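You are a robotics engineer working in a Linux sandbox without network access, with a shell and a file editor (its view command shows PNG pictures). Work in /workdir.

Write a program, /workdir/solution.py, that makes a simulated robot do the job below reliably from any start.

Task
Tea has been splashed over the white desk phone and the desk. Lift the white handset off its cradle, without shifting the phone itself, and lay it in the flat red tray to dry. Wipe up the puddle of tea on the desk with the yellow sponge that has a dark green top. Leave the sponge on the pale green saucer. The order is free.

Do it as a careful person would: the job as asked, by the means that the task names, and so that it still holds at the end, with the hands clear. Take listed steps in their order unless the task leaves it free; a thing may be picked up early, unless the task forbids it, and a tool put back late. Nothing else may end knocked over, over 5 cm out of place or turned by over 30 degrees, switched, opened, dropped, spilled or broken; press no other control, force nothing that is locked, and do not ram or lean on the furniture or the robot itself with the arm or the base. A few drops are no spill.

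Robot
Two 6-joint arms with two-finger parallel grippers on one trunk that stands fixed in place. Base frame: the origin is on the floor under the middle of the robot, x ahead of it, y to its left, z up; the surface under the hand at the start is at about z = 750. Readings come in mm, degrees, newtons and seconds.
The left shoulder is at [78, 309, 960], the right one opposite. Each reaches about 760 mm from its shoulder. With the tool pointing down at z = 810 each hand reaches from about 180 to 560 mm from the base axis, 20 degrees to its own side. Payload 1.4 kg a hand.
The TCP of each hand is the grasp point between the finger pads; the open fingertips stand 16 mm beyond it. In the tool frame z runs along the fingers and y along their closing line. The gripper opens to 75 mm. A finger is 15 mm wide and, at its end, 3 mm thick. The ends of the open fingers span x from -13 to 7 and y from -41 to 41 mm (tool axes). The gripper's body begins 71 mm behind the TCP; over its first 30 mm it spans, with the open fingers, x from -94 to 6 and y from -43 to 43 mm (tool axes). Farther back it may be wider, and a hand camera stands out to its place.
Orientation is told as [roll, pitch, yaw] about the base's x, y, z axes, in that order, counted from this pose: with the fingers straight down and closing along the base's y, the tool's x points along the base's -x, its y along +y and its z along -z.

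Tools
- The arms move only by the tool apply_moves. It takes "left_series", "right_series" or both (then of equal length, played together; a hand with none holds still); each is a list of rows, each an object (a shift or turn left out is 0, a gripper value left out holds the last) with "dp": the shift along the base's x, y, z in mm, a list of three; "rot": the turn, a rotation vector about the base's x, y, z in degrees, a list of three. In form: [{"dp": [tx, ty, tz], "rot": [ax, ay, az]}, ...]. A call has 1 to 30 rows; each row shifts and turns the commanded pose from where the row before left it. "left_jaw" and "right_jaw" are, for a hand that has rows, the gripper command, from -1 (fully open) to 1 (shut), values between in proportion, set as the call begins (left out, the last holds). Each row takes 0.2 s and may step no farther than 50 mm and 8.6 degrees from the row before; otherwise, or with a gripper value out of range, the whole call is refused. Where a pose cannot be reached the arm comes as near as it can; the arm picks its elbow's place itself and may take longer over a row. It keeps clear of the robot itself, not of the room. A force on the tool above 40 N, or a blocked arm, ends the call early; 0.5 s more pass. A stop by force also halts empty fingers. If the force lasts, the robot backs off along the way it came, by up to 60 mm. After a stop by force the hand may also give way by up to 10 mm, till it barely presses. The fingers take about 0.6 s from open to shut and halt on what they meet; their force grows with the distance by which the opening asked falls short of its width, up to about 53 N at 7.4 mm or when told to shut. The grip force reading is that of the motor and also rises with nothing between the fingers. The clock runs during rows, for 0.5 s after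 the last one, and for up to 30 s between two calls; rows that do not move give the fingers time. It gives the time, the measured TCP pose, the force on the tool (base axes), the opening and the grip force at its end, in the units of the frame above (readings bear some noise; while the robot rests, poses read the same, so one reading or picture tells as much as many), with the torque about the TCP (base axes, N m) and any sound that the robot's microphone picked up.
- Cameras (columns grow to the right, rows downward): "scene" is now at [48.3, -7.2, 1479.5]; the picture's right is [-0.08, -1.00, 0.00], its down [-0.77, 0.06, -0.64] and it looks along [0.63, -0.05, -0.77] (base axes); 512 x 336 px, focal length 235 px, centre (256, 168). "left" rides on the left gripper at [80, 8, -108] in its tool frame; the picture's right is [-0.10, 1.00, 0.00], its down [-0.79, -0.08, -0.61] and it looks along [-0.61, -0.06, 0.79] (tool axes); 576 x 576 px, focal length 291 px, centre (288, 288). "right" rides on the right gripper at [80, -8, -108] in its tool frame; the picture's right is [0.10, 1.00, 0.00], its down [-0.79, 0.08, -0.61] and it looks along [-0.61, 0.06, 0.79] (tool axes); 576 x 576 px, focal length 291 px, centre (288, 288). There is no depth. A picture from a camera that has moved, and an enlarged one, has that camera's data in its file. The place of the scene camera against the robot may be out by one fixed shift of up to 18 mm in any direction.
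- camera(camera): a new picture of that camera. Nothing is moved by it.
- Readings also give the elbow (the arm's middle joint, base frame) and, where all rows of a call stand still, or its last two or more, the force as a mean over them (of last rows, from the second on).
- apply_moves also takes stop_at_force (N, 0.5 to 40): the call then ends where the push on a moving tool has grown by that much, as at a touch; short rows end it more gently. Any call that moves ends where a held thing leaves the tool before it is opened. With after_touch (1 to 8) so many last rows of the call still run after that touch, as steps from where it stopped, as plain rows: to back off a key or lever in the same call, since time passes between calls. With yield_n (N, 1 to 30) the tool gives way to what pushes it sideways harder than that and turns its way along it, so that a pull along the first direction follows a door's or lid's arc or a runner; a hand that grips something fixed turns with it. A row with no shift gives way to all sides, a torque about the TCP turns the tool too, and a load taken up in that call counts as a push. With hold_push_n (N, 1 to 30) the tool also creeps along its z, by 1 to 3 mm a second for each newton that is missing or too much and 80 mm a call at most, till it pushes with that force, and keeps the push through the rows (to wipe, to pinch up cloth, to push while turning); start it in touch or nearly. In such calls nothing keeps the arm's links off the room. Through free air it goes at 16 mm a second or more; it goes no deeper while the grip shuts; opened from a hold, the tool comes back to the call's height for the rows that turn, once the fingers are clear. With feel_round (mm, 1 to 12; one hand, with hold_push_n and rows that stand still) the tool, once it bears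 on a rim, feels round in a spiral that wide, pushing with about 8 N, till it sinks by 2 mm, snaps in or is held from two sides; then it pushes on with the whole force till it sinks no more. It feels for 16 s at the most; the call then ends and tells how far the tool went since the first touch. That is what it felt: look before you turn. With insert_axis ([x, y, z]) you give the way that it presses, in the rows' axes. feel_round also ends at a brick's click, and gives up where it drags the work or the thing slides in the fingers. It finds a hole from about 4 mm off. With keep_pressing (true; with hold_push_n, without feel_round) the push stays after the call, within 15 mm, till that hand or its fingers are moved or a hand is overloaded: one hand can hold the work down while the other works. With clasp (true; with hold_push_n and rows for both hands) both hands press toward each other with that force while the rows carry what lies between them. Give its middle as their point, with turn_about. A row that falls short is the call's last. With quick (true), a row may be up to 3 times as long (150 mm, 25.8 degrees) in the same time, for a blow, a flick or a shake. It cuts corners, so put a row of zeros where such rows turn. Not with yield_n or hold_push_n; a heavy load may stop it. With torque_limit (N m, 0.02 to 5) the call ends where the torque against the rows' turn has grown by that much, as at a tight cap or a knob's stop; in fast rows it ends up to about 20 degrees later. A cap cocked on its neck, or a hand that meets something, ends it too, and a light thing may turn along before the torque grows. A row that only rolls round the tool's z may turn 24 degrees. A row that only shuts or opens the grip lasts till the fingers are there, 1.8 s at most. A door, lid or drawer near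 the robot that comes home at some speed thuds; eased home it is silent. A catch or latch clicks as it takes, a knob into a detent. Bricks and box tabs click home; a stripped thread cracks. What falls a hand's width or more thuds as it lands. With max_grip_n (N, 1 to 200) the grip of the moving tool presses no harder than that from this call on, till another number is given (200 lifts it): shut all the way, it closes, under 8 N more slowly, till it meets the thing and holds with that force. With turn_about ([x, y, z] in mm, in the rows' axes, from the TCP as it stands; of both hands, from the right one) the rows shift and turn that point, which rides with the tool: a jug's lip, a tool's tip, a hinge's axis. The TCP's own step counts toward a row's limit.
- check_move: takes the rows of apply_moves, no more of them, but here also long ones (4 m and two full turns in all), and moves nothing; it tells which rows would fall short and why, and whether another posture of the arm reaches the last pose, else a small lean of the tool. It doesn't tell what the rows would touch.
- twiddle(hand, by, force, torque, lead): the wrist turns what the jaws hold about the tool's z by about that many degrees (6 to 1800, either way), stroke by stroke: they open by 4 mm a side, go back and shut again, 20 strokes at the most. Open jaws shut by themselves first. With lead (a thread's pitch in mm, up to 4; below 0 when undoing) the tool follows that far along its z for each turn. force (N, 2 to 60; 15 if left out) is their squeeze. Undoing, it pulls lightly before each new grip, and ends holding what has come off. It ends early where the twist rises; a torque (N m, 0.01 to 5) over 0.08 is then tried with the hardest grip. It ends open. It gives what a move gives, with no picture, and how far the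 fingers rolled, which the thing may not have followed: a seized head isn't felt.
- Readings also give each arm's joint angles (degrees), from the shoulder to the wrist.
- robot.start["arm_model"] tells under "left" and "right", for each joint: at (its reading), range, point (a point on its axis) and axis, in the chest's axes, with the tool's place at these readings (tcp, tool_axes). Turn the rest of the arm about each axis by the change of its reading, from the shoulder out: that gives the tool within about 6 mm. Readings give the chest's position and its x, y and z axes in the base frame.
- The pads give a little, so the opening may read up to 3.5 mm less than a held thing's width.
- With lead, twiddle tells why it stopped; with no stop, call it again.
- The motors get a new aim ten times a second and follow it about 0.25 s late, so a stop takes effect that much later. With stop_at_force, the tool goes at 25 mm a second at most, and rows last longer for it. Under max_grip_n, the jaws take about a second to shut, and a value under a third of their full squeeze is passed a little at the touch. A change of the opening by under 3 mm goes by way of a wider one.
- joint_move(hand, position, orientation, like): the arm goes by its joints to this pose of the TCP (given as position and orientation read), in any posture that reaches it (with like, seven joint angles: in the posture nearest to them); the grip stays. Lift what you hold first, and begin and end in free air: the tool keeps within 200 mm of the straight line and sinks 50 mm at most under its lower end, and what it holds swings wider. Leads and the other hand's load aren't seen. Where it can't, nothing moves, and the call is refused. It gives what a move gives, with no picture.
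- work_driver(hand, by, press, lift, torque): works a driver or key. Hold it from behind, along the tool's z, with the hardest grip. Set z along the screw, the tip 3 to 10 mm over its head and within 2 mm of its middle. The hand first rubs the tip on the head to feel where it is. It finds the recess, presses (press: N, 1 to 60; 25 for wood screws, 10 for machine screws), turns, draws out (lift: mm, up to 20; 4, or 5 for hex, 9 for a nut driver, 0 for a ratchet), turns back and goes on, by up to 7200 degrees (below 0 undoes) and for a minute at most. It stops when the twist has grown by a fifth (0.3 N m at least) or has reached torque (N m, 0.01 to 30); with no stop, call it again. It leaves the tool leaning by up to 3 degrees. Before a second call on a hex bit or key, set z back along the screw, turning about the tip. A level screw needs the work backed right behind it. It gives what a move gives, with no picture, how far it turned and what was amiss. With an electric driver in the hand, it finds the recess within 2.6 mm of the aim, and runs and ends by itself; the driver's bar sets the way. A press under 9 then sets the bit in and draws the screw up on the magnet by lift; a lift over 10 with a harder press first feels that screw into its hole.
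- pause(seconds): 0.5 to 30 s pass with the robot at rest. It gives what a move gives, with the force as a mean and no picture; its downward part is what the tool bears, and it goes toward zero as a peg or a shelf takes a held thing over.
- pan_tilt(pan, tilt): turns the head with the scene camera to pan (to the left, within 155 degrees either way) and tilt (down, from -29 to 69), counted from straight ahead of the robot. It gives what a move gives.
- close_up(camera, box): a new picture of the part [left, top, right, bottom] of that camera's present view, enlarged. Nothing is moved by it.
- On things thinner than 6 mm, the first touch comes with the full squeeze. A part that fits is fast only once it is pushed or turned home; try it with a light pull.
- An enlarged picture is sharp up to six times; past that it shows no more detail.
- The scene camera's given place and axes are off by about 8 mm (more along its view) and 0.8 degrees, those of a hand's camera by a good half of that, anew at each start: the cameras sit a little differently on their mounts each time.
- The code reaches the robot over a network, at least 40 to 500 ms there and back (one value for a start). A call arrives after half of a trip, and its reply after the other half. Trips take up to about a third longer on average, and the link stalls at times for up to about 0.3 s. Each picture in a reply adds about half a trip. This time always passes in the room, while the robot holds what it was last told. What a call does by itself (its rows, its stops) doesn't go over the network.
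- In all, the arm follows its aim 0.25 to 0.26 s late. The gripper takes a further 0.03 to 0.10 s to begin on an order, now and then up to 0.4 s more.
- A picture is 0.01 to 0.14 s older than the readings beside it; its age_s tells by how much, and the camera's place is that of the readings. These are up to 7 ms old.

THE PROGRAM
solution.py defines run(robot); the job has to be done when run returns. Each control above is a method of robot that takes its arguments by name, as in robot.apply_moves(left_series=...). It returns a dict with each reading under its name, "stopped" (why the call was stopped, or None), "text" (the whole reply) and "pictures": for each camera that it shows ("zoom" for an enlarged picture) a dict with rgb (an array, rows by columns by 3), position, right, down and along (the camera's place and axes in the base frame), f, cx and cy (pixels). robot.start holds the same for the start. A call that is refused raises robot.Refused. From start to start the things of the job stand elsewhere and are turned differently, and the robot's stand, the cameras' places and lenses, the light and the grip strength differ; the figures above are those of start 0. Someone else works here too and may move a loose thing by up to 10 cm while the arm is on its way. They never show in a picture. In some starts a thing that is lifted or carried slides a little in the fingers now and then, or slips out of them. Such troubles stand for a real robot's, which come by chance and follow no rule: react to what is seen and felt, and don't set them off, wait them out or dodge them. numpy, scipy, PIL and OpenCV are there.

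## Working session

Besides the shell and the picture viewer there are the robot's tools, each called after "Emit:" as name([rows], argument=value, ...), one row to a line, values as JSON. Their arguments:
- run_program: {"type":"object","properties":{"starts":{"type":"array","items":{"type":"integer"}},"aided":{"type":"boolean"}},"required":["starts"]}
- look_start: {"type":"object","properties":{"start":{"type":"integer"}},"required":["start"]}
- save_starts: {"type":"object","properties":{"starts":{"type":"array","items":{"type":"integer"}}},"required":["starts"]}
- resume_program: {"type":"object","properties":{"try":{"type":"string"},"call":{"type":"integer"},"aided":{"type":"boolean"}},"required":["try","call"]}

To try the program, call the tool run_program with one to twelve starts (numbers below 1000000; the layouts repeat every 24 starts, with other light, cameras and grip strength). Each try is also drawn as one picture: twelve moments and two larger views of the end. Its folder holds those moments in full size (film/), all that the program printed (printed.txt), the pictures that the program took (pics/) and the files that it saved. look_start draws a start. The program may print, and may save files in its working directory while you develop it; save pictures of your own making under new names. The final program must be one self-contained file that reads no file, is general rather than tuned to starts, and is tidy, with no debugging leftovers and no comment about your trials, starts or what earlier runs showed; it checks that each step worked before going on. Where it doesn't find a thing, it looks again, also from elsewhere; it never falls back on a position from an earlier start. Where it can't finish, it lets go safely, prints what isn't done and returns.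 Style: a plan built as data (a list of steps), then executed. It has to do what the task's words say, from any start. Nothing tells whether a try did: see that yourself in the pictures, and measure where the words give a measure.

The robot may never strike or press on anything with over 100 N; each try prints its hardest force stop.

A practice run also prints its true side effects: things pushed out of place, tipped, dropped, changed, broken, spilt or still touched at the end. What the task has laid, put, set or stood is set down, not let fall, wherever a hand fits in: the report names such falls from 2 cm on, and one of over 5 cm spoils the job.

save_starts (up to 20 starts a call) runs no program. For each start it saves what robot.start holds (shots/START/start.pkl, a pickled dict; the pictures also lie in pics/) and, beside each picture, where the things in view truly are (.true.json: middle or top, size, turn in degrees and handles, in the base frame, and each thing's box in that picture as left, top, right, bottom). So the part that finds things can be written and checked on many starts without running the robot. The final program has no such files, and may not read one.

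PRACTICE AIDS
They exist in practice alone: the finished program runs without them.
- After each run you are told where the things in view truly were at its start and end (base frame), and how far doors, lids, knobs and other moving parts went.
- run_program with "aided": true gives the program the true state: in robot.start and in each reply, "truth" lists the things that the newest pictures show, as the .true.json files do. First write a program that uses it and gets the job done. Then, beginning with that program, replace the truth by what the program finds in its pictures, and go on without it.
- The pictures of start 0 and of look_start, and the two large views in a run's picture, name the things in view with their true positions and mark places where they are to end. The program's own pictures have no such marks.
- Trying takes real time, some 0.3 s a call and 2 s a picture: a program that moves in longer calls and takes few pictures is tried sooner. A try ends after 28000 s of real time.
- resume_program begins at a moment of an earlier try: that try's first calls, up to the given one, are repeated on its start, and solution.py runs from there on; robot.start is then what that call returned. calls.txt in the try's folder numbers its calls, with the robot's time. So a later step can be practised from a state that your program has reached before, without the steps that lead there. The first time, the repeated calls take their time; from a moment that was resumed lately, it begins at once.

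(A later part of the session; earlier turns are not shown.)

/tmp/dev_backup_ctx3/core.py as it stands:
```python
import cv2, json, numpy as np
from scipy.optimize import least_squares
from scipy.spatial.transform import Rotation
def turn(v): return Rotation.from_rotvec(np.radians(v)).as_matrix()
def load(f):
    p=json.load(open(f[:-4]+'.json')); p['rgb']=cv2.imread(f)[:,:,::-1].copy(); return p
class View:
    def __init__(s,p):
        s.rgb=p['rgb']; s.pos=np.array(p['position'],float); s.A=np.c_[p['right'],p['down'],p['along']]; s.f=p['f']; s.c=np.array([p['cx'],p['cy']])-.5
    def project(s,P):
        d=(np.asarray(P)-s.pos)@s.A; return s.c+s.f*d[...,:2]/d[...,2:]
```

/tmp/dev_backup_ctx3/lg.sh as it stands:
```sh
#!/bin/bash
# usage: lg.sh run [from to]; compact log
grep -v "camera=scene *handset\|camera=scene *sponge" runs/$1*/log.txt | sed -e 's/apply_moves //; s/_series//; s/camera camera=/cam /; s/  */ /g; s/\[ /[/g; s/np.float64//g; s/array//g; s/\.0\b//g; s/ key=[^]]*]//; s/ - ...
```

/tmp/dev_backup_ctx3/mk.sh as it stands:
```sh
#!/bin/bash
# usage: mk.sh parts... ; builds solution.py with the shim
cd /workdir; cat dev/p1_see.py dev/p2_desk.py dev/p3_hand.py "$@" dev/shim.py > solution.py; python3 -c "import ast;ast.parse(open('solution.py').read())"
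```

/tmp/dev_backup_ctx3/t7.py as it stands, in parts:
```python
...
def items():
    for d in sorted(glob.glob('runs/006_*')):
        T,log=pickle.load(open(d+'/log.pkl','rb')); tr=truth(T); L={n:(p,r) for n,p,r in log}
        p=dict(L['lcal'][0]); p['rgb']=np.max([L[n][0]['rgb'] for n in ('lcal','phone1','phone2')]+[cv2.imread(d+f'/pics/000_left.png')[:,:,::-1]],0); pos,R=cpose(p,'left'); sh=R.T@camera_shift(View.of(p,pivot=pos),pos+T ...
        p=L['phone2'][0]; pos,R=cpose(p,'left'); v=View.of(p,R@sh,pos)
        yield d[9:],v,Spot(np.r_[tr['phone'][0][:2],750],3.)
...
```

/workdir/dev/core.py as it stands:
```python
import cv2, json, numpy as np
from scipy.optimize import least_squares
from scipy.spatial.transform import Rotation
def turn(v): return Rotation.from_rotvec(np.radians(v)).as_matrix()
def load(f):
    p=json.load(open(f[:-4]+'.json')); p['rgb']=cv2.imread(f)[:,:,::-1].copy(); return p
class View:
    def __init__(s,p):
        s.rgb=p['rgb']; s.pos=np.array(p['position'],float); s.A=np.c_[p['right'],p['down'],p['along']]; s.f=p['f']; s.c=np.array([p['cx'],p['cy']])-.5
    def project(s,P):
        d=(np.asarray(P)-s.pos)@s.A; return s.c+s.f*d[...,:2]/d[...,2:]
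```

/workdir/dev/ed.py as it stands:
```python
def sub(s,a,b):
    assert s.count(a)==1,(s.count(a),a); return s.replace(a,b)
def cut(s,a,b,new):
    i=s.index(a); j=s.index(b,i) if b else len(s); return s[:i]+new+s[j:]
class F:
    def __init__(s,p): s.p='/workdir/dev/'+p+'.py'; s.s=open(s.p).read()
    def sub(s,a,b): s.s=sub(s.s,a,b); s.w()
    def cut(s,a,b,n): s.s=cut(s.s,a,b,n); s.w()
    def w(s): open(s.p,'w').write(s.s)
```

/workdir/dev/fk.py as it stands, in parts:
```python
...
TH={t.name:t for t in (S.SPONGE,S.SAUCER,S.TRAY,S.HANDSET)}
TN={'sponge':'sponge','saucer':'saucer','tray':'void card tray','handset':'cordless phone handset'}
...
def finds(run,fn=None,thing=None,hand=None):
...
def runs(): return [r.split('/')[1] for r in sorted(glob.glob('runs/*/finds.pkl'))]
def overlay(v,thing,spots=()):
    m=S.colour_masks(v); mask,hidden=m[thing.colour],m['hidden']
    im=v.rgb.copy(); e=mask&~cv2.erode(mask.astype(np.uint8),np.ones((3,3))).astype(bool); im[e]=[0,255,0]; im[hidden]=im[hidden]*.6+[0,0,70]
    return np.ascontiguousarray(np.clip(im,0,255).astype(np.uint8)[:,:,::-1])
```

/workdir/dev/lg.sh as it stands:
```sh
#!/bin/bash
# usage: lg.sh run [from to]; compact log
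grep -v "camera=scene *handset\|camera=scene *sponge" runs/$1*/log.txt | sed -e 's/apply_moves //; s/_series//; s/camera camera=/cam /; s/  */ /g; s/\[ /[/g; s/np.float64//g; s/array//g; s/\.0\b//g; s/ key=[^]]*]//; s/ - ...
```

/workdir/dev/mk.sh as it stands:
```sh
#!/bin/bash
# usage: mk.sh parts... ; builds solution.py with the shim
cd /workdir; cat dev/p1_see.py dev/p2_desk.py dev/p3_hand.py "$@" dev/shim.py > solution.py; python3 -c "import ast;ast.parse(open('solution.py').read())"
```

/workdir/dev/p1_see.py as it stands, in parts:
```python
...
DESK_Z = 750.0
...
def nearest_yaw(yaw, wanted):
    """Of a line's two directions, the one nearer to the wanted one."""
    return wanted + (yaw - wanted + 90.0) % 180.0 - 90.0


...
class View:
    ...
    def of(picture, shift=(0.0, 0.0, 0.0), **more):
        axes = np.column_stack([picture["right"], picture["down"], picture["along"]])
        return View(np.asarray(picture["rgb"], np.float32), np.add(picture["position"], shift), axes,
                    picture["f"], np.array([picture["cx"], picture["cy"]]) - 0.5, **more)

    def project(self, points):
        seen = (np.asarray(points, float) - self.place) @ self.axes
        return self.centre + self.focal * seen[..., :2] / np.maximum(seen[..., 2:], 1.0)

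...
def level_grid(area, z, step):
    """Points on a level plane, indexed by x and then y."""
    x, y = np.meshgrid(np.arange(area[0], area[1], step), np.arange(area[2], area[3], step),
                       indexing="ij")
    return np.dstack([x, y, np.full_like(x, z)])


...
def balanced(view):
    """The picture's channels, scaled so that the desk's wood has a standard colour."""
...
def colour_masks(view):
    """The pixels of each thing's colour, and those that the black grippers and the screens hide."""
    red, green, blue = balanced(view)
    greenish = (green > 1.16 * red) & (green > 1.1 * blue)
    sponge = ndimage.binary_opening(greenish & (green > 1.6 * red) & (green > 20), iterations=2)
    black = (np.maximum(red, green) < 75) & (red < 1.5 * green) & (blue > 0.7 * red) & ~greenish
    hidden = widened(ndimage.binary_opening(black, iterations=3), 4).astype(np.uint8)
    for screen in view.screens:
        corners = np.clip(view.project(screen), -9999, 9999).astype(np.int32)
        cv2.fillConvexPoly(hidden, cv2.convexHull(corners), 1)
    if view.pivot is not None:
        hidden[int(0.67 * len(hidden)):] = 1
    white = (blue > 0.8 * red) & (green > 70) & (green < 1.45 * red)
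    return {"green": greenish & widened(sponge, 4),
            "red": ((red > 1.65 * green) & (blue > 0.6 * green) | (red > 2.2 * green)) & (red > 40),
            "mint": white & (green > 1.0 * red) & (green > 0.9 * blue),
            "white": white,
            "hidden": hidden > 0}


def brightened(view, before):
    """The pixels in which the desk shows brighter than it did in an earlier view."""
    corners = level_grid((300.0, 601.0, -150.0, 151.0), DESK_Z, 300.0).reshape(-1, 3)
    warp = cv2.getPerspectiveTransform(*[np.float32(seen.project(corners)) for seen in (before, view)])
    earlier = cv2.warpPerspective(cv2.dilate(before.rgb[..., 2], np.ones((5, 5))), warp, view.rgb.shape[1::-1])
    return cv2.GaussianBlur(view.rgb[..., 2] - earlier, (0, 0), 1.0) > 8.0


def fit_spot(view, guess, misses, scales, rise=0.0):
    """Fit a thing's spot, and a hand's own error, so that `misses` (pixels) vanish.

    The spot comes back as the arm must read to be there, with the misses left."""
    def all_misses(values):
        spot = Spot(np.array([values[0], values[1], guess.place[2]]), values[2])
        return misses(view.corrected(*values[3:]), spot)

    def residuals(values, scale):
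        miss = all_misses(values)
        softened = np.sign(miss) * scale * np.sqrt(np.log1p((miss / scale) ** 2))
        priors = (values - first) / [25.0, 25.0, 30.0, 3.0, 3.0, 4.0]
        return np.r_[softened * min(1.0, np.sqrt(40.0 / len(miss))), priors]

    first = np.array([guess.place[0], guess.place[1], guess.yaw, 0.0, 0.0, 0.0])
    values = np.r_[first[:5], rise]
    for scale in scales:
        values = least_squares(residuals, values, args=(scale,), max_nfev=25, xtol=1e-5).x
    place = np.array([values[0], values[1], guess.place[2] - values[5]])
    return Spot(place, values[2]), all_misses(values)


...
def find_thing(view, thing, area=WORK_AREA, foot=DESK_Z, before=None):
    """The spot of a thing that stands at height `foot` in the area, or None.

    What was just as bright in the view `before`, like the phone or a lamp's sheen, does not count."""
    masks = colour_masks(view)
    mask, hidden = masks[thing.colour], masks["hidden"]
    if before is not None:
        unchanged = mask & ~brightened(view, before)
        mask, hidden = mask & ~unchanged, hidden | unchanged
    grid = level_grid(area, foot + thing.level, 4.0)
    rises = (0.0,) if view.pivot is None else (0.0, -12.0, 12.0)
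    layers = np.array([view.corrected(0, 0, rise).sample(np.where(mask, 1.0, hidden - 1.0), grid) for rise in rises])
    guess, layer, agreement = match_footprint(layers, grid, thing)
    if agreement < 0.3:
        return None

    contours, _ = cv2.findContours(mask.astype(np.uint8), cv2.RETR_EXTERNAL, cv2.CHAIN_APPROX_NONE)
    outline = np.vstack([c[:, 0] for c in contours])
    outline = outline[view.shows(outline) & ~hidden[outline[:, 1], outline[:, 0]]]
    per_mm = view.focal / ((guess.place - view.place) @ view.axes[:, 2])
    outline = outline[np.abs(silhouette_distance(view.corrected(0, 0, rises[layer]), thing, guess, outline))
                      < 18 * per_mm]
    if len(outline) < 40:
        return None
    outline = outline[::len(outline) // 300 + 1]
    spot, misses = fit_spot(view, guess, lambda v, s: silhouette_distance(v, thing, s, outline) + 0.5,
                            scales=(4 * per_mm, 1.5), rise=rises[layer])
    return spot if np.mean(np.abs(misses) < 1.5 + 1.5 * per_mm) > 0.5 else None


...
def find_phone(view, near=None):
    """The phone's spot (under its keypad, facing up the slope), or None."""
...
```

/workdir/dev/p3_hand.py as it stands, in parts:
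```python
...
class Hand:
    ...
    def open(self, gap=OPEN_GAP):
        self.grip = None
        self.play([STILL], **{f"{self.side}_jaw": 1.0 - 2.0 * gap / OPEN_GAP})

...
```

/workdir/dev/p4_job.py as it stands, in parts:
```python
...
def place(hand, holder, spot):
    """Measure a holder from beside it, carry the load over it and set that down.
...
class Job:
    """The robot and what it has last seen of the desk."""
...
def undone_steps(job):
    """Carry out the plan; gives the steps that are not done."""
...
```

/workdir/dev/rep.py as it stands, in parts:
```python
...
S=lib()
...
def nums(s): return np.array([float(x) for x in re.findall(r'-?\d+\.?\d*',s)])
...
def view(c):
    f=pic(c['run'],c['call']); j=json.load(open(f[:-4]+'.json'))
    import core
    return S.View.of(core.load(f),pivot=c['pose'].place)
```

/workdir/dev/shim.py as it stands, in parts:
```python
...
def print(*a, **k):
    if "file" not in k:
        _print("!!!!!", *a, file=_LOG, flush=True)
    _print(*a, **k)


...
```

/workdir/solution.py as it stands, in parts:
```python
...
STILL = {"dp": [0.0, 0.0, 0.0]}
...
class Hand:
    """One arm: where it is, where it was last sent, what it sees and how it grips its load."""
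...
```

```bash
cd /workdir && ls -la runs/016_start1 runs/016_start10 | head -20; rm -f log.txt; T=1 W=260 bash dev/lg.sh 017_start10 | awk '/lay the handset/{p=1} /===== result/{if(p)exit} p' | grep -v "check_move\|find_phone\|find_thing s" | sed -E 's/ (saucer|sponge)=\[[^]]*\]( y-?[0-9]+ t[0-9]+)?( top[0-9]+)?//g; s/ tray=\[600, -120, 756\] y-90 t0//' | cut -c1-170
```

```text
runs/016_start1:
total 3816
drwxr-xr-x  4 agent agent    4096 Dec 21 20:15 .
drwxr-xr-x 43 agent agent    4096 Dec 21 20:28 ..
drwxr-xr-x  2 agent agent    4096 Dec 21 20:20 .link
-rw-r--r--  1 agent agent 3827679 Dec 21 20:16 finds.pkl
-rw-r--r--  1 agent agent    6244 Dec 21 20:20 log.txt
drwxr-xr-x  2 agent agent    4096 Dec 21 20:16 pics
-rw-r--r--  1 agent agent       0 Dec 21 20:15 printed.txt
-rw-r--r--  1 agent agent   53173 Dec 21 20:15 solution.py

runs/016_start10:
total 4092
drwxr-xr-x  4 agent agent    4096 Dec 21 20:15 .
drwxr-xr-x 43 agent agent    4096 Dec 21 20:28 ..
drwxr-xr-x  2 agent agent    4096 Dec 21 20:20 .link
-rw-r--r--  1 agent agent 4109346 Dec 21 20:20 finds.pkl
-rw-r--r--  1 agent agent    7755 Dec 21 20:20 log.txt
drwxr-xr-x  2 agent agent    4096 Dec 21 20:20 pics
-rw-r--r--  1 agent agent       0 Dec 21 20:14 printed.txt
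===== lay the handset in the tray
93 close_up camera=scene box=[217, 96, 328, 186] handset=[378, -10, 768] y-90 t0
 find_thing handset None
95 close_up camera=scene box=[91, 97, 446, 276] handset=[378, -10, 768] y-90 t0
 find_thing tray (([597.4, -121.9, 750 ]), (89.9))
 find_thing handset (([383.5, -9.9, 750 ]), (0.7))
98 right=12r [117.8 382.6 -122.9] [347 -39.6 888.2] [1.1 24.1 0.4] F[-3.7, -4.4, -0.7] gap74.7 f0.1
99 right=4r [0 0 -22] [349.2 -35.8 871 ] [1 24.6 0.8] F[2.2, 1, 1.8] gap74.7 f0
100 cam right handset=[378, -10, 768] y-90 t0
 find_thing handset (([389.8, -19.1, 734.3]), (-0.8))
102 right=2r [36.6 16.7 -46.7] [381.5 -20.7 823.4] [-0.6 24.6 -0.3] F[-4.5, -4.5, 1.4] gap74.7 f0
103 right=4r [0 0 -22] [385.2 -16.5 802.5] [-0.6 25.1 0.2] F[0.4, 0.2, 2.1] gap74.7 f0
104 cam right handset=[378, -10, 768] y-90 t0
 find_thing handset (([391.3, -13.3, 741.3]), (-0.6))
106 right=1r [2.1 3.3 28.8] [383.7 -18.9 817.7] [-0.6 23.9 -1.5] F[0.5, 0.4, -4.8] gap74.7 f0.1
107 right=4r [0 0 -22] [387.5 -14.3 810.2] [-0.7 25.2 -0.2] F[-2.2, -0.5, 2.3] gap74.7 f0
108 cam right handset=[378, -10, 768] y-90 t0
 find_thing handset (([384.1, -14.7, 741.5]), (-0.7))
110 right=1r [-7.4 -0.4 21.3] [379.4 -17.4 819.9] [-0.8 24.5 -1 ] F[3.7, 3, -3] gap74.7 f0
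111 right=4r [0 0 -22] [381.4 -15 808.8] [-0.8 25.4 -0.1] F[2, 1.8, 0.9] gap74.7 f0.1
112 cam right handset=[378, -10, 768] y-90 t0
 find_thing handset (([390.7, -11.7, 741.4]), (-0.4))
114 right=1r [5.3 3.3 22.6] [383.5 -15.1 820.1] [-0.6 24.2 -0.9] F[2.3, 2.7, -1.8] gap74.7 f0
115 right=4r [0 0 -22] [386.6 -11.9 810.2] [-0.6 25 -0.2] F[-3.4, -2.6, 3.4] gap74.7 f0.1
116 cam right handset=[378, -10, 768] y-90 t0
 find_thing handset (([383.8, -14.3, 742.9]), (-0.3))
118 right=1r [-6.8 -2.4 22.7] [379.7 -16.2 822.3] [-0.4 24.2 -0.9] F[2.5, 3.2, -1.7] gap74.7 f0
119 right=4r [0 0 -22] [380.8 -15.2 810.3] [-0.5 24.9 -0.2] F[-0.4, -0.8, 1.8] gap74.7 f0.1
120 cam right handset=[378, -10, 768] y-90 t0
 find_thing handset (([390.7, -10.9, 741.5]), (-0.3))
122 right=1r [5.9 4.3 21.2] [381.2 -16.2 818.9] [-0.2 23.8 -1 ] F[-1.6, -3, -2.2] gap74.7 f0
123 right=4r [0 0 -22] [386 -11 810.7] [-0.3 25 0.1] F[-2.1, -0.8, 1.4] gap74.7 f0
124 cam right handset=[378, -10, 768] y-90 t0
 find_thing handset (([383.6, -14.4, 742.9]), (-0.3))
125 right=6r [-6.4 -3.4 -37.8] [380.6 -14.3 772.9] [-0.2 25 0.1] F[0.2, 0.6, 1.4] gap74.7 f0.1
126 right=3r [0 0 0] max_grip_n=30 right_jaw=1 [380.2 -14.4 770.1] [-0.2 24.9 0.1] F[-0.8, -2.5, 0.7] gap35.5 f29.8
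127 right=4r [0 0 31] [372.3 -21.5 785.5] [-0 23.1 -1.7] F[0.6, -1, -3.1] gap35.5 f29.4
128 right=2r [0 0 15.6] [372.3 -21.4 801 ] [-0 23.1 -1.7] F[-0.9, -1.2, -4.1] gap35.5 f29.8
133 right=15r [217.7 -155.6 18.3] [485.4 -92.5 822.8] [43.9 24.9 -6.4] F[4.4, 2.2, -0.6] gap6.8 f0.1 STOP stopped in row 9 (right hand): the held thing left the tool; the
134 right=4r [0 0 0] [485.1 -91.8 822.4] [44 24.9 -6.3] F[2.1, 1.2, -0.1] gap0 f3
!!!!! Trouble: the right hand does not hold the handset
135 left=1r [0 0 0] left_jaw=-1 [228.7 420.5 1010.1] [20.2 0.1 0.3] F[0.2, 0.6, -1] gap74.8 f0
136 right=1r [0 0 0] right_jaw=-1 [484.1 -92.1 821.8] [44.1 24.7 -6.3] F[2.7, 0.4, -0.7] gap75 f0.1
137 right=6r [0 0 60] [483.1 -93 877 ] [44.1 24.3 -6.1] F[-1.1, -0.5, -2.6] gap75 f0
138 right=16r [-255.4 -327.5 127.2] [228.1 -416.7 1011 ] [-19.9 0.5 -0.4] F[-2.1, 1.4, -2.3] gap75 f0
140 close_up camera=scene box=[218, 96, 328, 186] handset=[413, -54, 768] y-70 t0
 find_thing handset (([410.4, -55.3, 754 ]), (19.4))
 find_thing tray (([597.2, -121.8, 750 ]), (89.8))
142 close_up camera=scene box=[91, 97, 446, 276] handset=[413, -54, 768] y-70 t0
 find_thing tray (([597.4, -121.9, 750 ]), (89.8))
 find_thing handset (([414.8, -56 , 750 ]), (20.9))
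145 right=12r [145.7 338.4 -125.8] [369.9 -81.5 887.1] [20.8 24.4 -0.1] F[-4.1, -4.9, -0.7] gap75 f0
146 right=4r [0 0 -22] [374.1 -77.3 868.7] [20.9 25.2 0.2] F[1.3, -0.6, 3.5] gap75 f0
147 cam right handset=[413, -54, 768] y-70 t0
 find_thing handset (([423.6, -55.1, 742.6]), (20.8))
149 right=2r [45.7 20.8 -36.1] [415 -59.1 829.4] [20.8 24.7 -0.5] F[-5.5, -3, 0.8] gap75 f0.1
150 right=4r [0 0 -22] [419.8 -56.1 811.8] [20.8 25.3 -0.4] F[-0.1, 1.5, 2.4] gap75 f0
151 cam right handset=[349, 7, 768] y-72 t0
 find_thing handset (([370.2, 71.4, 741 ]), (6.5))
153 right=4r [-53.6 127.1 19.2] [366 69.7 827.6] [7.2 24.7 0.2] F[-4.5, -8.1, 0.1] gap75 f0
154 right=4r [0 0 -22] [366.9 72.2 810.5] [7.3 24.8 0.4] F[-1.1, -1.7, 2.5] gap75 f0
155 cam right handset=[349, 7, 768] y-72 t0
 find_thing handset (([359.1, -5.9, 747 ]), (20))
157 right=3r [-11.5 -79.5 26.5] [355 -9.3 827.6] [19.4 24.5 -1.1] F[4.3, 6.4, -1.1] gap75 f0
158 right=4r [0 0 -22] [355.6 -8.6 813.1] [19.4 25.3 -0.7] F[-0.1, -0.4, 4] gap75 f0
159 cam right handset=[349, 7, 768] y-72 t0
 find_thing handset (([356.9, 3.8, 740.1]), (16))
161 right=1r [-2.5 11.3 17 ] [352.7 -1.3 823.5] [16.3 24.3 0.2] F[-0.6, -2, 0.2] gap75 f0.1
162 right=4r [0 0 -22] [355.1 2 808.1] [16.3 24.8 0.5] F[1.2, 1.4, 0.9] gap75 f0
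163 cam right handset=[349, 7, 768] y-72 t0
 find_thing handset (([357.8, 6.4, 740.7]), (17.4))
165 right=1r [-1.2 3.2 22.6] [347.3 -0.5 814.6] [17.1 23 -0.8] F[-0.4, 0.3, -3.4] gap75 f0
166 right=4r [0 0 -22] [353.8 6.9 809.1] [17.1 24.8 0.3] F[1.2, 0.8, 2.5] gap75 f0
167 cam right handset=[349, 7, 768] y-72 t0
 find_thing handset (([359.3, 5.7, 737.3]), (17.1))
169 right=1r [1.6 -2.4 18.2] [349.7 -1.1 813.9] [17.2 23.4 -0.7] F[2.4, 3.5, -2.7] gap75 f0.1
170 right=4r [0 0 -22] [353.3 3.4 803.9] [17.2 24.9 -0.1] F[-0.7, 0.4, 1.1] gap75 f0
171 cam right handset=[349, 7, 768] y-72 t0
 find_thing handset (([358.2, 9.8, 746.1]), (17.9))
!!!!! Trouble: the right hand does not come to rest in line
172 left=1r [0 0 0] left_jaw=-1 [228.7 420.5 1010.2] [20.2 0.1 0.3] F[-0.2, 0.4, -0.2] gap74.8 f0.1
173 right=1r [0 0 0] right_jaw=-1 [353.1 3.2 803.6] [17.2 24.9 -0.1] F[-0.1, -0.1, 2.6] gap75 f0.1
174 right=6r [0 0 60] [350.2 0.4 851.1] [17.3 23.8 -0.7] F[0.8, -0.1, -2.3] gap75 f0.1
175 right=18r [-124.3 -419 152.5] [225.9 -416.9 1010.6] [-19.7 0.5 -0.3] F[-1.8, 2.4, -2.1] gap75 f0
177 close_up camera=scene box=[218, 95, 328, 186] handset=[349, 7, 768] y-72 t0
 find_thing handset None
179 close_up camera=scene box=[91, 97, 446, 276] handset=[349, 7, 768] y-72 t0
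 find_thing tray (([597.5, -121.9, 750 ]), (89.8))
 find_thing handset (([351.8, 7.6, 750 ]), (18.9))
182 right=13r [91.4 392.9 -124.4] [315.8 -26.9 887.4] [18.8 24.5 -0.5] F[-2.3, -4.3, -1.3] gap75 f0.1
183 right=4r [0 0 -22] [318.9 -22.5 869.3] [18.9 25.1 -0.1] F[0.5, 0.1, 2] gap75 f0.2
184 cam right handset=[349, 7, 768] y-72 t0
 find_thing handset (([366 , 3.9, 740.4]), (18.3))
186 right=2r [43.3 25.1 -38.9] [359.4 -1.1 829 ] [18.4 24.7 -0.6] F[-5.2, -4.5, 0.8] gap75 f0
187 right=4r [0 0 -22] [362.9 2.7 809 ] [18.5 25.4 -0.3] F[0.6, 1, 1.7] gap75 f0
188 cam right handset=[349, 7, 768] y-72 t0
 find_thing handset (([355.7, 1.1, 737.2]), (16.4))
190 right=1r [-11.1 -2.7 18.2] [353.1 -2.6 816.5] [16.5 24 -0.1] F[3.8, 3.2, -1.2] gap75 f0.1
191 right=4r [0 0 -22] [353.7 -1.4 804.9] [16.5 24.7 0.4] F[-0.8, 0.2, 2.4] gap75 f0
192 cam right handset=[349, 7, 768] y-72 t0
 find_thing handset (([358 , 7.7, 742.6]), (17.5))
194 right=1r [0.5 7.9 27.7] [350 0.4 816.9] [17.2 23.4 -0.9] F[0.5, -1.1, -3] gap75 f0.1
195 right=4r [0 0 -22] [353.3 6.7 811.9] [17.2 25 0 ] F[1.2, -0.7, 2] gap75 f0.1
196 cam right handset=[349, 7, 768] y-72 t0
 find_thing handset (([358.9, 4.4, 737.1]), (17.1))
198 right=1r [1.8 -3.5 15.2] [350.5 0.1 811.1] [17.1 23.5 -0.9] F[1.1, 1.6, -3.4] gap75 f0.1
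199 right=4r [0 0 -22] [354 5 804.7] [17.2 25 0 ] F[1.1, 1.2, 1] gap75 f0.1
200 cam right handset=[349, 7, 768] y-72 t0
 find_thing handset (([359 , 4.2, 739.8]), (16.9))
202 right=1r [1.2 -1.9 25.1] [349.4 -2 814.1] [17.2 23.4 -1 ] F[-1.1, 0, -4.6] gap75 f0
203 right=4r [0 0 -22] [355.1 4.2 808.3] [17.1 25.1 0 ] F[-1.6, -0.6, 3] gap75 f0.1
204 cam right handset=[349, 7, 768] y-72 t0
 find_thing handset (([361.2, 9.4, 742.7]), (18.1))
206 right=1r [2.3 4 24.4] [352 2.7 817.1] [17.7 23.4 -0.9] F[-0.4, 0.1, -3.8] gap75 f0
207 right=4r [0 0 -22] [356.8 6.3 810.9] [17.7 25.1 0 ] F[-0.8, 1, 2] gap75 f0
208 cam right handset=[349, 7, 768] y-72 t0
 find_thing handset (([357.9, 2.3, 737.6]), (16.8))
209 right=7r [-2.8 -5.1 -43.3] [355.2 2.1 767.3] [17.4 24.8 -0.2] F[-1, 0.4, 2.2] gap75 f0.1
210 right=3r [0 0 0] max_grip_n=30 right_jaw=1 [354.4 1.6 765.6] [17.3 24.8 -0.3] F[-1, -0.6, 1.7] gap36.1 f29.5
211 right=4r [0 0 31] [348.1 -6.6 780 ] [17.2 22.8 -1.4] F[-0.7, 0.4, -3.7] gap36.1 f29.8
212 right=3r [0 0 16.6] [348.1 -5.9 796.7] [17.2 22.9 -1.4] F[-0.6, 0.7, -3.7] gap36.1 f29
217 right=15r [243.3 -171.1 22.6] [591.6 -171.6 829.9] [89.8 23.8 -11.4] F[-13.8, -2, -1.1] gap36.1 f29.5
218 right=4r [0 0 -22] [594.4 -171.5 811.3] [89.8 23.8 -11.6] F[-1, -0.2, 0.5] gap36.1 f29.7
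219 cam right handset=[593, -172, 814] y0 t13
 find_thing tray (([599.2, -121.6, 746 ]), (89.9))
220 right=3r [4.7 45.9 18.6] [598.6 -127.5 827.5] [90.1 25.3 -12.5] F[-9.5, -2.6, -1.2] gap36.1 f29.6
221 right=4r [0 0 -22] [599 -127.2 807 ] [90.2 25.3 -12.2] F[-1.3, -0.5, 0.4] gap36.1 f29.8
222 cam right handset=[597, -130, 810] y0 t13
 find_thing tray (([598.5, -110.1, 746.1]), (90.4))
223 right=4r [0.1 1.6 -25.1] [599.2 -127.1 784.1] [89.8 25.2 -12.3] F[-0.8, -1.5, 0.5] gap36.1 f28.9
224 right=1r [0 0 0] right_jaw=-0.8959999999999999 [599.2 -126.9 783.7] [89.8 25.2 -12.3] F[-2.2, -1.3, 0.9] gap70.8 f0.1
225 right=6r [0 0 45] [599.5 -126.3 814.2] [89.9 25 -11.6] F[-4.1, -1.7, -2.8] gap70.8 f0.1
226 right=2r [0 0 14.5] [599.3 -125.9 828.3] [89.9 25.1 -11.8] F[-0.1, -0.5, -2.4] gap70.8 f0.1
227 right=1r [0 0 0] right_jaw=-1 [600.4 -125.5 830.8] [89.8 25.2 -12 ] F[-0.6, 0.6, -2] gap74.8 f0
228 right=22r [-374.8 -293.1 170.8] [226.6 -414 1008.5] [-19.7 0.6 -0.2] F[-1.8, 3.1, -2.4] gap74.8 f0.1
230 close_up camera=scene box=[217, 95, 327, 185] handset=[599, -131, 772] y-1 t0
 find_thing handset (([596.8, -133.2, 754 ]), (88.6))
 find_thing tray (([597.2, -121.8, 750 ]), (89.8))
```

```bash
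cd /workdir && tail -qn1 runs/016_start*/log.txt | cut -c1-100; cat > dev/t13.py <<'EOF'
from fk import *
run,thing=sys.argv[1:3]; ns=[int(x) for x in sys.argv[3:]]
ims=[]
for d in finds(run,'find_thing',thing,True):
    if d['n'] in ns:
        v=d['a'][0]; im=overlay(v,TH[thing])[:400]
        r=S.find_thing(*d['a'],**d['k']); print(d['n'],r and (r.place,round(r.yaw,1)),d['truth'][TN[thing]]['centre'])
        ims.append(cv2.resize(im,None,fx=.8,fy=.8,interpolation=cv2.INTER_AREA))
while len(ims)%3: ims.append(ims[0]*0)
cv2.imwrite('dev/a.png',np.vstack([np.hstack(ims[i:i+3]) for i in range(0,len(ims),3)]))
EOF
python3 dev/t13.py 017_start10 handset 112 116 151 167 171 204
```

```text
42 apply_moves right_series=4r [  0.8   0.2 -21.1] -> t83.3 [397.8  59.5 779.4] [41.6 28.4  0. ] F[-
      find_thing saucer (array([ 454.9, -325. ,  746.2]), np.float64(5.1))
55 apply_moves right_series=3r [ -0.    1.7 -18.7] -> t88.1 [ 527.7 -354.1  788.9] [-0.4 28.8 -0.2] 
44 apply_moves right_series=4r [25.2 36.5 57.8] -> t92.7 [327.  112.  822.9] [51.6 27.5 -0.4] F[-3.1
38 apply_moves right_series=3r [13.2 11.  37.3] -> t84.2 [289.3 -48.7 798. ] [45.6 27.  -0.1] F[0.4,
47 check_move right_series=1r [  33.  -188.9   15. ] TEXT every row is in reach
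47 apply_moves right_series=3r [11.8 10.  38.5] -> t83.3 [314.6  13.2 798.7] [44.2 26.4 -0.6] F[-0.8
53 check_move right_series=1r [-11.3 -75.1  15. ] TEXT every row is in reach
112 (array([390.7, -11.7, 741.4]), np.float64(-0.4)) [378.0, -10.0, 768.0]
116 (array([383.8, -14.3, 742.9]), np.float64(-0.3)) [378.0, -10.0, 768.0]
151 (array([370.2,  71.4, 741. ]), np.float64(6.5)) [349.0, 7.0, 768.0]
167 (array([359.3,   5.7, 737.3]), np.float64(17.1)) [349.0, 7.0, 768.0]
171 (array([358.2,   9.8, 746.1]), np.float64(17.9)) [349.0, 7.0, 768.0]
204 (array([361.2,   9.4, 742.7]), np.float64(18.1)) [349.0, 7.0, 768.0]
```

View /workdir/dev/a.png

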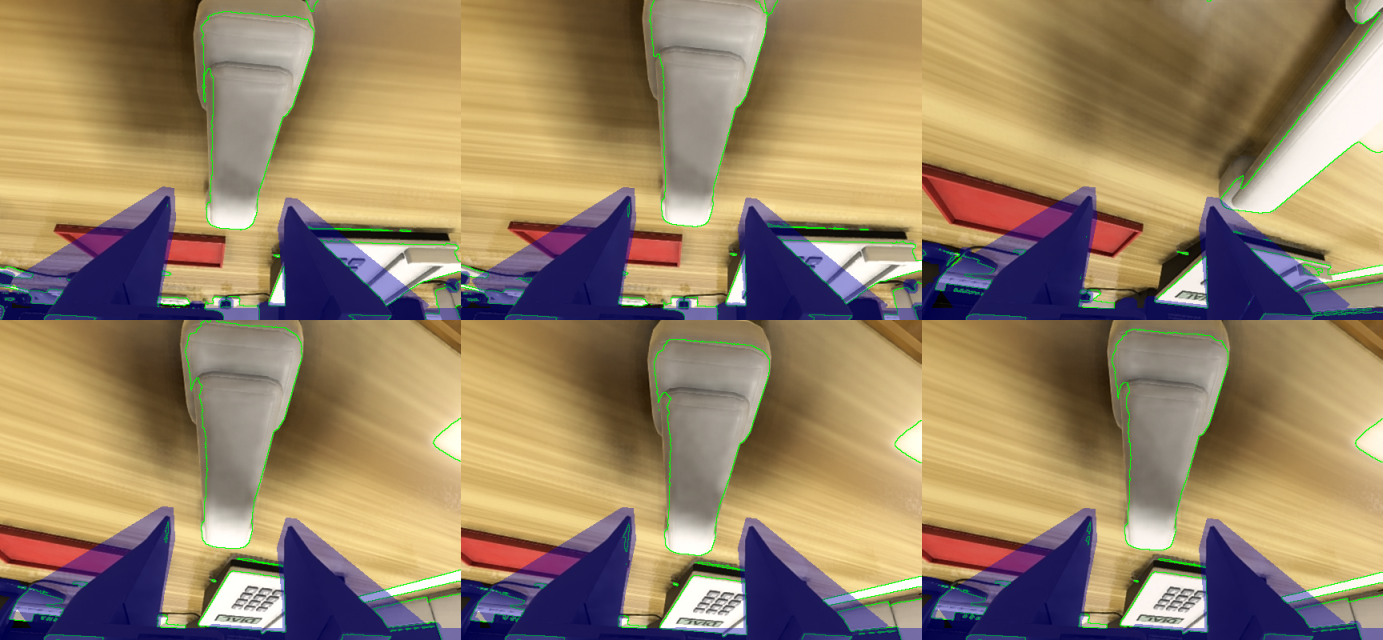

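```bash
cd /workdir && cat > dev/t15.py <<'EOF'
from fk import *
ims=[]
for run in ['017_start10','015_start2','015_start5','015_start9','015_start12','015_start16']:
    ds=[d for d in finds(run,'find_thing','handset',True)]
    d=ds[1]; v=d['a'][0]
    r,g,b=S.balanced(v); q=b/r
    lut=np.zeros(q.shape+(3,),np.uint8)
    for t,c in((0.62,(120,0,0)),(0.66,(255,0,0)),(0.70,(0,160,0)),(0.75,(0,220,220)),(0.8,(255,255,255))): lut[q>t]=c
    ims.append(np.vstack([v.rgb[:330,130:450,::-1].astype(np.uint8),lut[:330,130:450]]))
im=np.hstack(ims); cv2.imwrite('dev/a.png',cv2.resize(im,None,fx=.8,fy=.8,interpolation=cv2.INTER_AREA))
EOF
python3 dev/t15.py
```

```text
(no output)
```

View /workdir/dev/a.png

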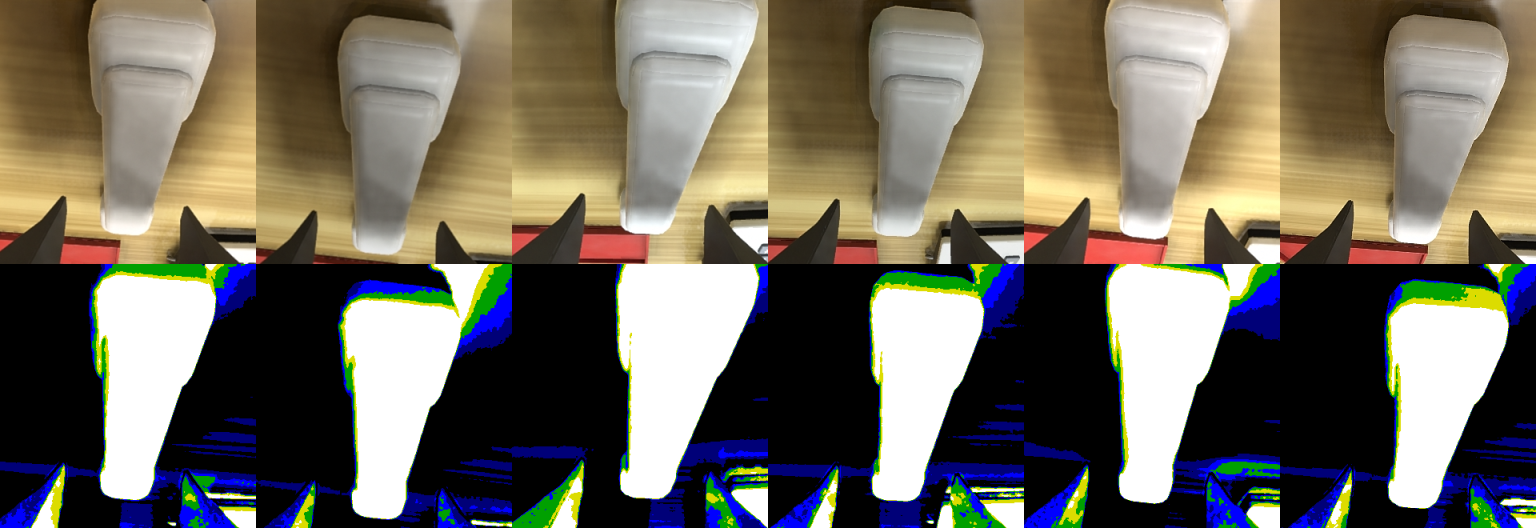

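```bash
cd /workdir && ls dev; cat > dev/t16.py <<'EOF'
# hand finds without load, grouped by run
from fk import *
import multiprocessing as mp
cv2.setNumThreads(1)
name=sys.argv[1]
def one(d):
    r=S.find_thing(*d['a'],**d['k']); t=d['truth'][TN[name]]; c=np.array(t['centre'],float)
    return d['run'],d['n'],tuple(c),(None if r is None else np.r_[(r.place-c)[:2],r.place[2]-750,(S.nearest_yaw(r.yaw,t['yaw']+90)-t['yaw']-90) if 'yaw' in t else r.yaw]),d['a'][0].pivot[2]
if __name__=='__main__':
    sel=[r for r in runs() if len(sys.argv)<3 or any(r.startswith(a) for a in sys.argv[2:])]
    with mp.Pool(2) as p: res=p.map(one,[d for run in sel for d in finds(run,'find_thing',name,True)])
    g={}
    for run,n,c,e,z in res: g.setdefault((run,c),[]).append((n,e,z))
    for k,v in g.items():
        print(k[0],np.array(k[1]),' '.join(f"{n}{'^' if z>845 else ''}:"+('None' if e is None else '(%d,%d,%d)'%tuple(np.round(e[:3]))) for n,e,z in v))
EOF
python3 dev/t16.py handset; sed -i 's/white = (blue > 0.8 \* red)/white = (blue > 0.7 * red)/' dev/p1_see.py; echo; python3 dev/t16.py handset
```

```text
a.png
b.png
bad.sh
core.py
e1.py
e2.py
ed.py
err.py
fk.py
g_005_zoom.png
g_013_left.png
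g_018_left.png
geo.py
k2.py
k3.py
k4.py
k5.py
kin.py
lg.sh
m.py
mk.sh
p1_see.py
p2_desk.py
p3_hand.py
p4_job.py
pic.py
rep.py
sheet.py
sheet0.png
sheet1.png
shim.py
t1.py
t10.py
t11.py
t12.py
t13.py
t14.py
t15.py
t2.py
t3.py
t4.py
t5.py
t6.py
t7.py
t8.py
t8b.py
t9.py
tips.py
x1.py
015_start12 [362.  15. 768.] 115^:(7,6,-8) 119:(6,5,-5) 123:(4,5,-5)
015_start16 [385.  14. 768.] 115^:(3,-7,-17) 119:(14,1,-6) 123:(6,-2,-5) 127:(11,-3,-8)
015_start2 [376.   3. 768.] 112^:(3,8,-8) 116:(9,11,-3) 120:(6,11,-2)
015_start5 [366. -59. 768.] 143^:(12,-15,-18) 147:(10,-11,-7) 151:(7,-11,-11)
015_start9 [389.  14. 768.] 110^:(9,-9,-13) 114:(8,-3,-5) 118:(7,-5,-6)
015_start9 [ 602. -146.  776.] 159^:(-3,25,3) 163^:(0,13,-3) 170:(3,10,5) 174:(3,16,4)
017_start10 [378. -10. 768.] 100^:(12,-9,-16) 104:(13,-3,-9) 108:(6,-5,-9) 112:(13,-2,-9) 116:(6,-4,-7) 120:(13,-1,-9) 124:(6,-4,-7)
017_start10 [413. -54. 768.] 147^:(11,-1,-7)
017_start10 [349.   7. 768.] 151:(21,64,-9) 155:(10,-13,-3) 159:(8,-3,-10) 163:(9,-1,-9) 167:(10,-1,-13) 171:(9,3,-4) 184^:(17,-3,-10) 188:(7,-6,-13) 192:(9,1,-7) 196:(10,-3,-13) 200:(10,-3,-10) 204:(12,2,-7) 208:(9,-5,-12)

015_start12 [362.  15. 768.] 115^:(1,2,1) 119:(6,7,0) 123:(5,7,0)
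015_start16 [385.  14. 768.] 115^:(2,-9,-8) 119:(7,-1,-2) 123:(7,-2,-3) 127:(7,-3,-3)
015_start2 [376.   3. 768.] 112^:(0,6,2) 116:(5,10,2) 120:(5,11,2)
015_start5 [366. -59. 768.] 143^:(13,-13,-9) 147:(10,-9,-5) 151:(7,-8,-5)
015_start9 [389.  14. 768.] 110^:(3,-8,-3) 114:(6,-3,-1) 118:(4,-4,-1)
015_start9 [ 602. -146.  776.] 159^:(-5,23,6) 163^:(5,11,3) 170:(3,10,6) 174:(3,9,6)
017_start10 [378. -10. 768.] 100^:(3,-9,-6) 104:(7,-5,-4) 108:(7,-3,-4) 112:(6,-4,-4) 116:(7,-4,-4) 120:(6,-4,-4) 124:(7,-4,-3)
017_start10 [413. -54. 768.] 147^:(4,-3,-2)
017_start10 [349.   7. 768.] 151:(0,10,0) 155:(5,-6,-3) 159:(9,-5,-5) 163:(6,-4,0) 167:(4,-3,0) 171:(7,1,0) 184^:(10,-3,-1) 188:(4,-2,-1) 192:(8,-2,-3) 196:(3,-1,-2) 200:(7,1,0) 204:(8,1,0) 208:(4,-1,1)
```

```bash
cd /workdir && python3 dev/t12.py; python3 dev/t14.py old; cat > dev/t17.py <<'EOF'
# head finds of all runs: first overview of each run + start pictures
from fk import *
import core
for run in sorted(glob.glob('runs/01[2-9]*')+glob.glob('runs/0[2-9]*')):
    run=run[5:]
    try: l=next(l for l in open(f'runs/{run}/log.txt') if 'close_up' in l); n=int(l.split()[0]); f=pic(run,n)
    except Exception:
        try: d=next(finds(run,'find_phone')); f=None
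        except Exception: continue
    v=S.View.of(core.load(f)) if f else d['a'][0]
    tr={k:(nums(x),float(y) if y else None) for k,x,y in re.findall(r'(\w+)=(\[.*?\])(?: y(-?[\d.]+))?',l)}
    ph=S.find_phone(v); out=[run,'phone',ph and ((ph.place-tr['key'][0])[:2] if 'key' in tr else ph.place[:2],round(ph.yaw))]
    for k in('sponge','saucer','tray'):
        r=S.find_thing(v,TH[k]); out+=[k,r and (r.place-tr[k][0])[:2]]
    print(*out)
EOF
python3 dev/t17.py
```

```text
012_start2 67 [569. 275. 811.] 3.0 -> [-235.9 -168.8] -1.0 BAD
012_start3 95 [382.  35. 768.] 5.0 -> None None BAD
012_start3 147 [382.   2. 768.] 6.0 -> None None BAD
012_start4 91 [376.  -8. 768.] 3.0 -> None None BAD
013_start2 86 [569. 275. 811.] 3.0 -> [-236.  -169.2] 0.3 BAD
013_start3 104 [383.  31. 768.] 5.0 -> None None BAD
013_start5 205 [314. 100. 768.] 0.0 -> None None BAD
013_start6 86 [569. 275. 811.] 3.0 -> [-257.9 -320.4] 8.2 BAD
013_start7 64 [569. 225. 811.] 3.0 -> [-183.7 -216.3] -84.8 BAD
013_start7 91 [379.  -5. 768.] 9.0 -> None None BAD
013_start7 139 [367.  -5. 768.] 7.0 -> None None BAD
013_start7 183 [369.  -5. 768.] 6.0 -> None None BAD
013_start8 227 [381. -51. 768.] 5.0 -> None None BAD
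015_start12 63 [519. 275. 811.] 3.0 -> [-234.2 -343.6] 9.5 BAD
015_start16 67 [569. 275. 811.] 3.0 -> [-206.1 -138.4] -69.8 BAD
015_start2 67 [569. 275. 811.] 3.0 -> [-170.1 -222.1] -84.8 BAD
tray 41 none 0 mean [-1.8  0.6] sd [10.2  3.6]
   015_start16 141 tray [-10.   -4.1] [13.6  0.5] -1.5
   015_start9 189 tray [-94.    0.9] [-43.1   0.8] 0.0
   011_start0 123 tray [-3.1 -3.9] [12.7 -8. ] 7.9
   012_start2 227 tray [-6.  -3.9] [14.1 -3.3] 15.2
   012_start3 126 tray [5. 9.] [14.2 -0.4] 8.5
   012_start3 129 tray [-2. -3.] [14.3 -2.7] 7.7
   012_start3 173 tray [ 3. 10.] [12.8  0. ] 9.1
   013_start2 322 tray [-68.   2.] [-17.   -2.3] 14.1
saucer 36 none 2 mean [ 1.4 -0.2] sd [4.1 2.7]
   013_start6 54 saucer [1.2 0.8] None None
   013_start7 54 saucer [-1.   0.1] None NoneTraceback (most recent call last):
  File "/workdir/dev/t12.py", line 11, in <module>
    v=S.View.of(core.load(pic(run,int(m[1]))))
                          ~~~^^^^^^^^^^^^^^^
  File "/workdir/dev/pic.py", line 5, in pic
    calls=[l.split() for l in open(d+'/calls.txt')]
                              ~~~~^^^^^^^^^^^^^^^^
FileNotFoundError: [Errno 2] No such file or directory: 'runs/016_start1/calls.txt'
Traceback (most recent call last):
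  File "/workdir/dev/t17.py", line 14, in <module>
    r=S.find_thing(v,TH[k]); out+=[k,r and (r.place-tr[k][0])[:2]]
                                                    ~~^^^
KeyError: 'tray'
```

```bash
cd /workdir && mkdir -p /tmp/failed && mv runs/016_* /tmp/failed/ && cat > dev/e3.py <<'EOF'
from ed import F
p=F('p1_see')
p.cut('def brightened(','def fit_spot(','''def standing_out(view, before):
    """The pixels that are brighter than the desk round about them, and than in an earlier view."""
    corners = level_grid((300.0, 601.0, -150.0, 151.0), DESK_Z, 300.0).reshape(-1, 3)
    warp = cv2.getPerspectiveTransform(*[np.float32(seen.project(corners)) for seen in (before, view)])
    earlier = cv2.warpPerspective(cv2.dilate(before.rgb[..., 2], np.ones((5, 5))), warp, view.rgb.shape[1::-1])
    size = int(80.0 * view.focal / (view.place[2] - DESK_Z))
    around = cv2.morphologyEx(view.rgb[..., 2], cv2.MORPH_OPEN, np.ones((size, size)))
    return cv2.GaussianBlur(view.rgb[..., 2] - np.maximum(earlier, around + 30.0), (0, 0), 1.0) > 8.0


''')
p.sub('~brightened(view, before)','~standing_out(view, before)')
EOF
python3 dev/e3.py; echo stress; python3 dev/t12.py; sed -i 's/white = (blue > 0.7 \* red) & /white = (blue > (0.8 if view.pivot is None else 0.7) * red) \& /' dev/p1_see.py; grep -n "white = " dev/p1_see.py; python3 dev/t12.py
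```

```text
stress
013_start5 205 [314. 100. 768.] 0.0 -> None None BAD
017_start10 179 [349.   7. 768.] 18.0 -> None None BAD
2 of 81
190:    white = (blue > (0.8 if view.pivot is None else 0.7) * red) & (green > 70) & (green < 1.45 * red)
303:    white = cv2.morphologyEx(face, cv2.MORPH_CLOSE, np.ones((21, 21)))
369:        white = view.sample(colour_masks(view)["white"], grid)
0 of 81
```

```bash
cd /workdir && cat > dev/e4.py <<'EOF'
from ed import F
p=F('p4_job')
p.sub('''    the finger gaps that mean it is held, and the height from which the hand goes down."""''',
'''    the finger gaps that mean it is held, the height from which the hand goes down, and how
    far it may then be off to the side."""''')
p.sub('''    hover: float
''','''    hover: float
    play: float = 1.8
''')
p.sub('25.0, 30.0, (26.0, 50.0), 38.0)','25.0, 30.0, (13.0, 50.0), 38.0, play=4.0)')
p.sub('(5.0, 1.8, 6.0, 2.5))','(3.0 + grip.play, grip.play, 6.0, 2.5))')
EOF
python3 dev/e4.py
cat > dev/x_drop.py <<'EOF'

# ---- development: forced drop on the retreat from the cradle
import os as _os
_K = {0: 1, 1: 2, 2: 3, 3: 4, 4: 5, 5: 6, 6: 7, 7: 8}[int(_os.getcwd().split("start")[-1]) % 8]
_DONE = [False]
_play = Hand.play


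def _dropping(self, rows, **options):
    if self.side == "left" and self.grip and len(rows) >= 9 and not _DONE[0]:
        _DONE[0] = True
        _play(self, rows[:_K])
        _play(self, rows[_K:_K + 2], left_jaw=-0.6)
        _play(self, [STILL] * 3, left_jaw=1.0)
        self.robot.camera(camera="left")
        self.aim = self.pose
        return "forced drop"
    return _play(self, rows, **options)


Hand.play = _dropping
PLAN = [PLAN[0], PLAN[3], PLAN[4]]


def _run(robot):
    print("undone", [s.goal for s in undone_steps(Job(robot))])
EOF
bash dev/mk.sh dev/p4_job.py; cat dev/x_drop.py >> solution.py
```

```text
(no output)
```

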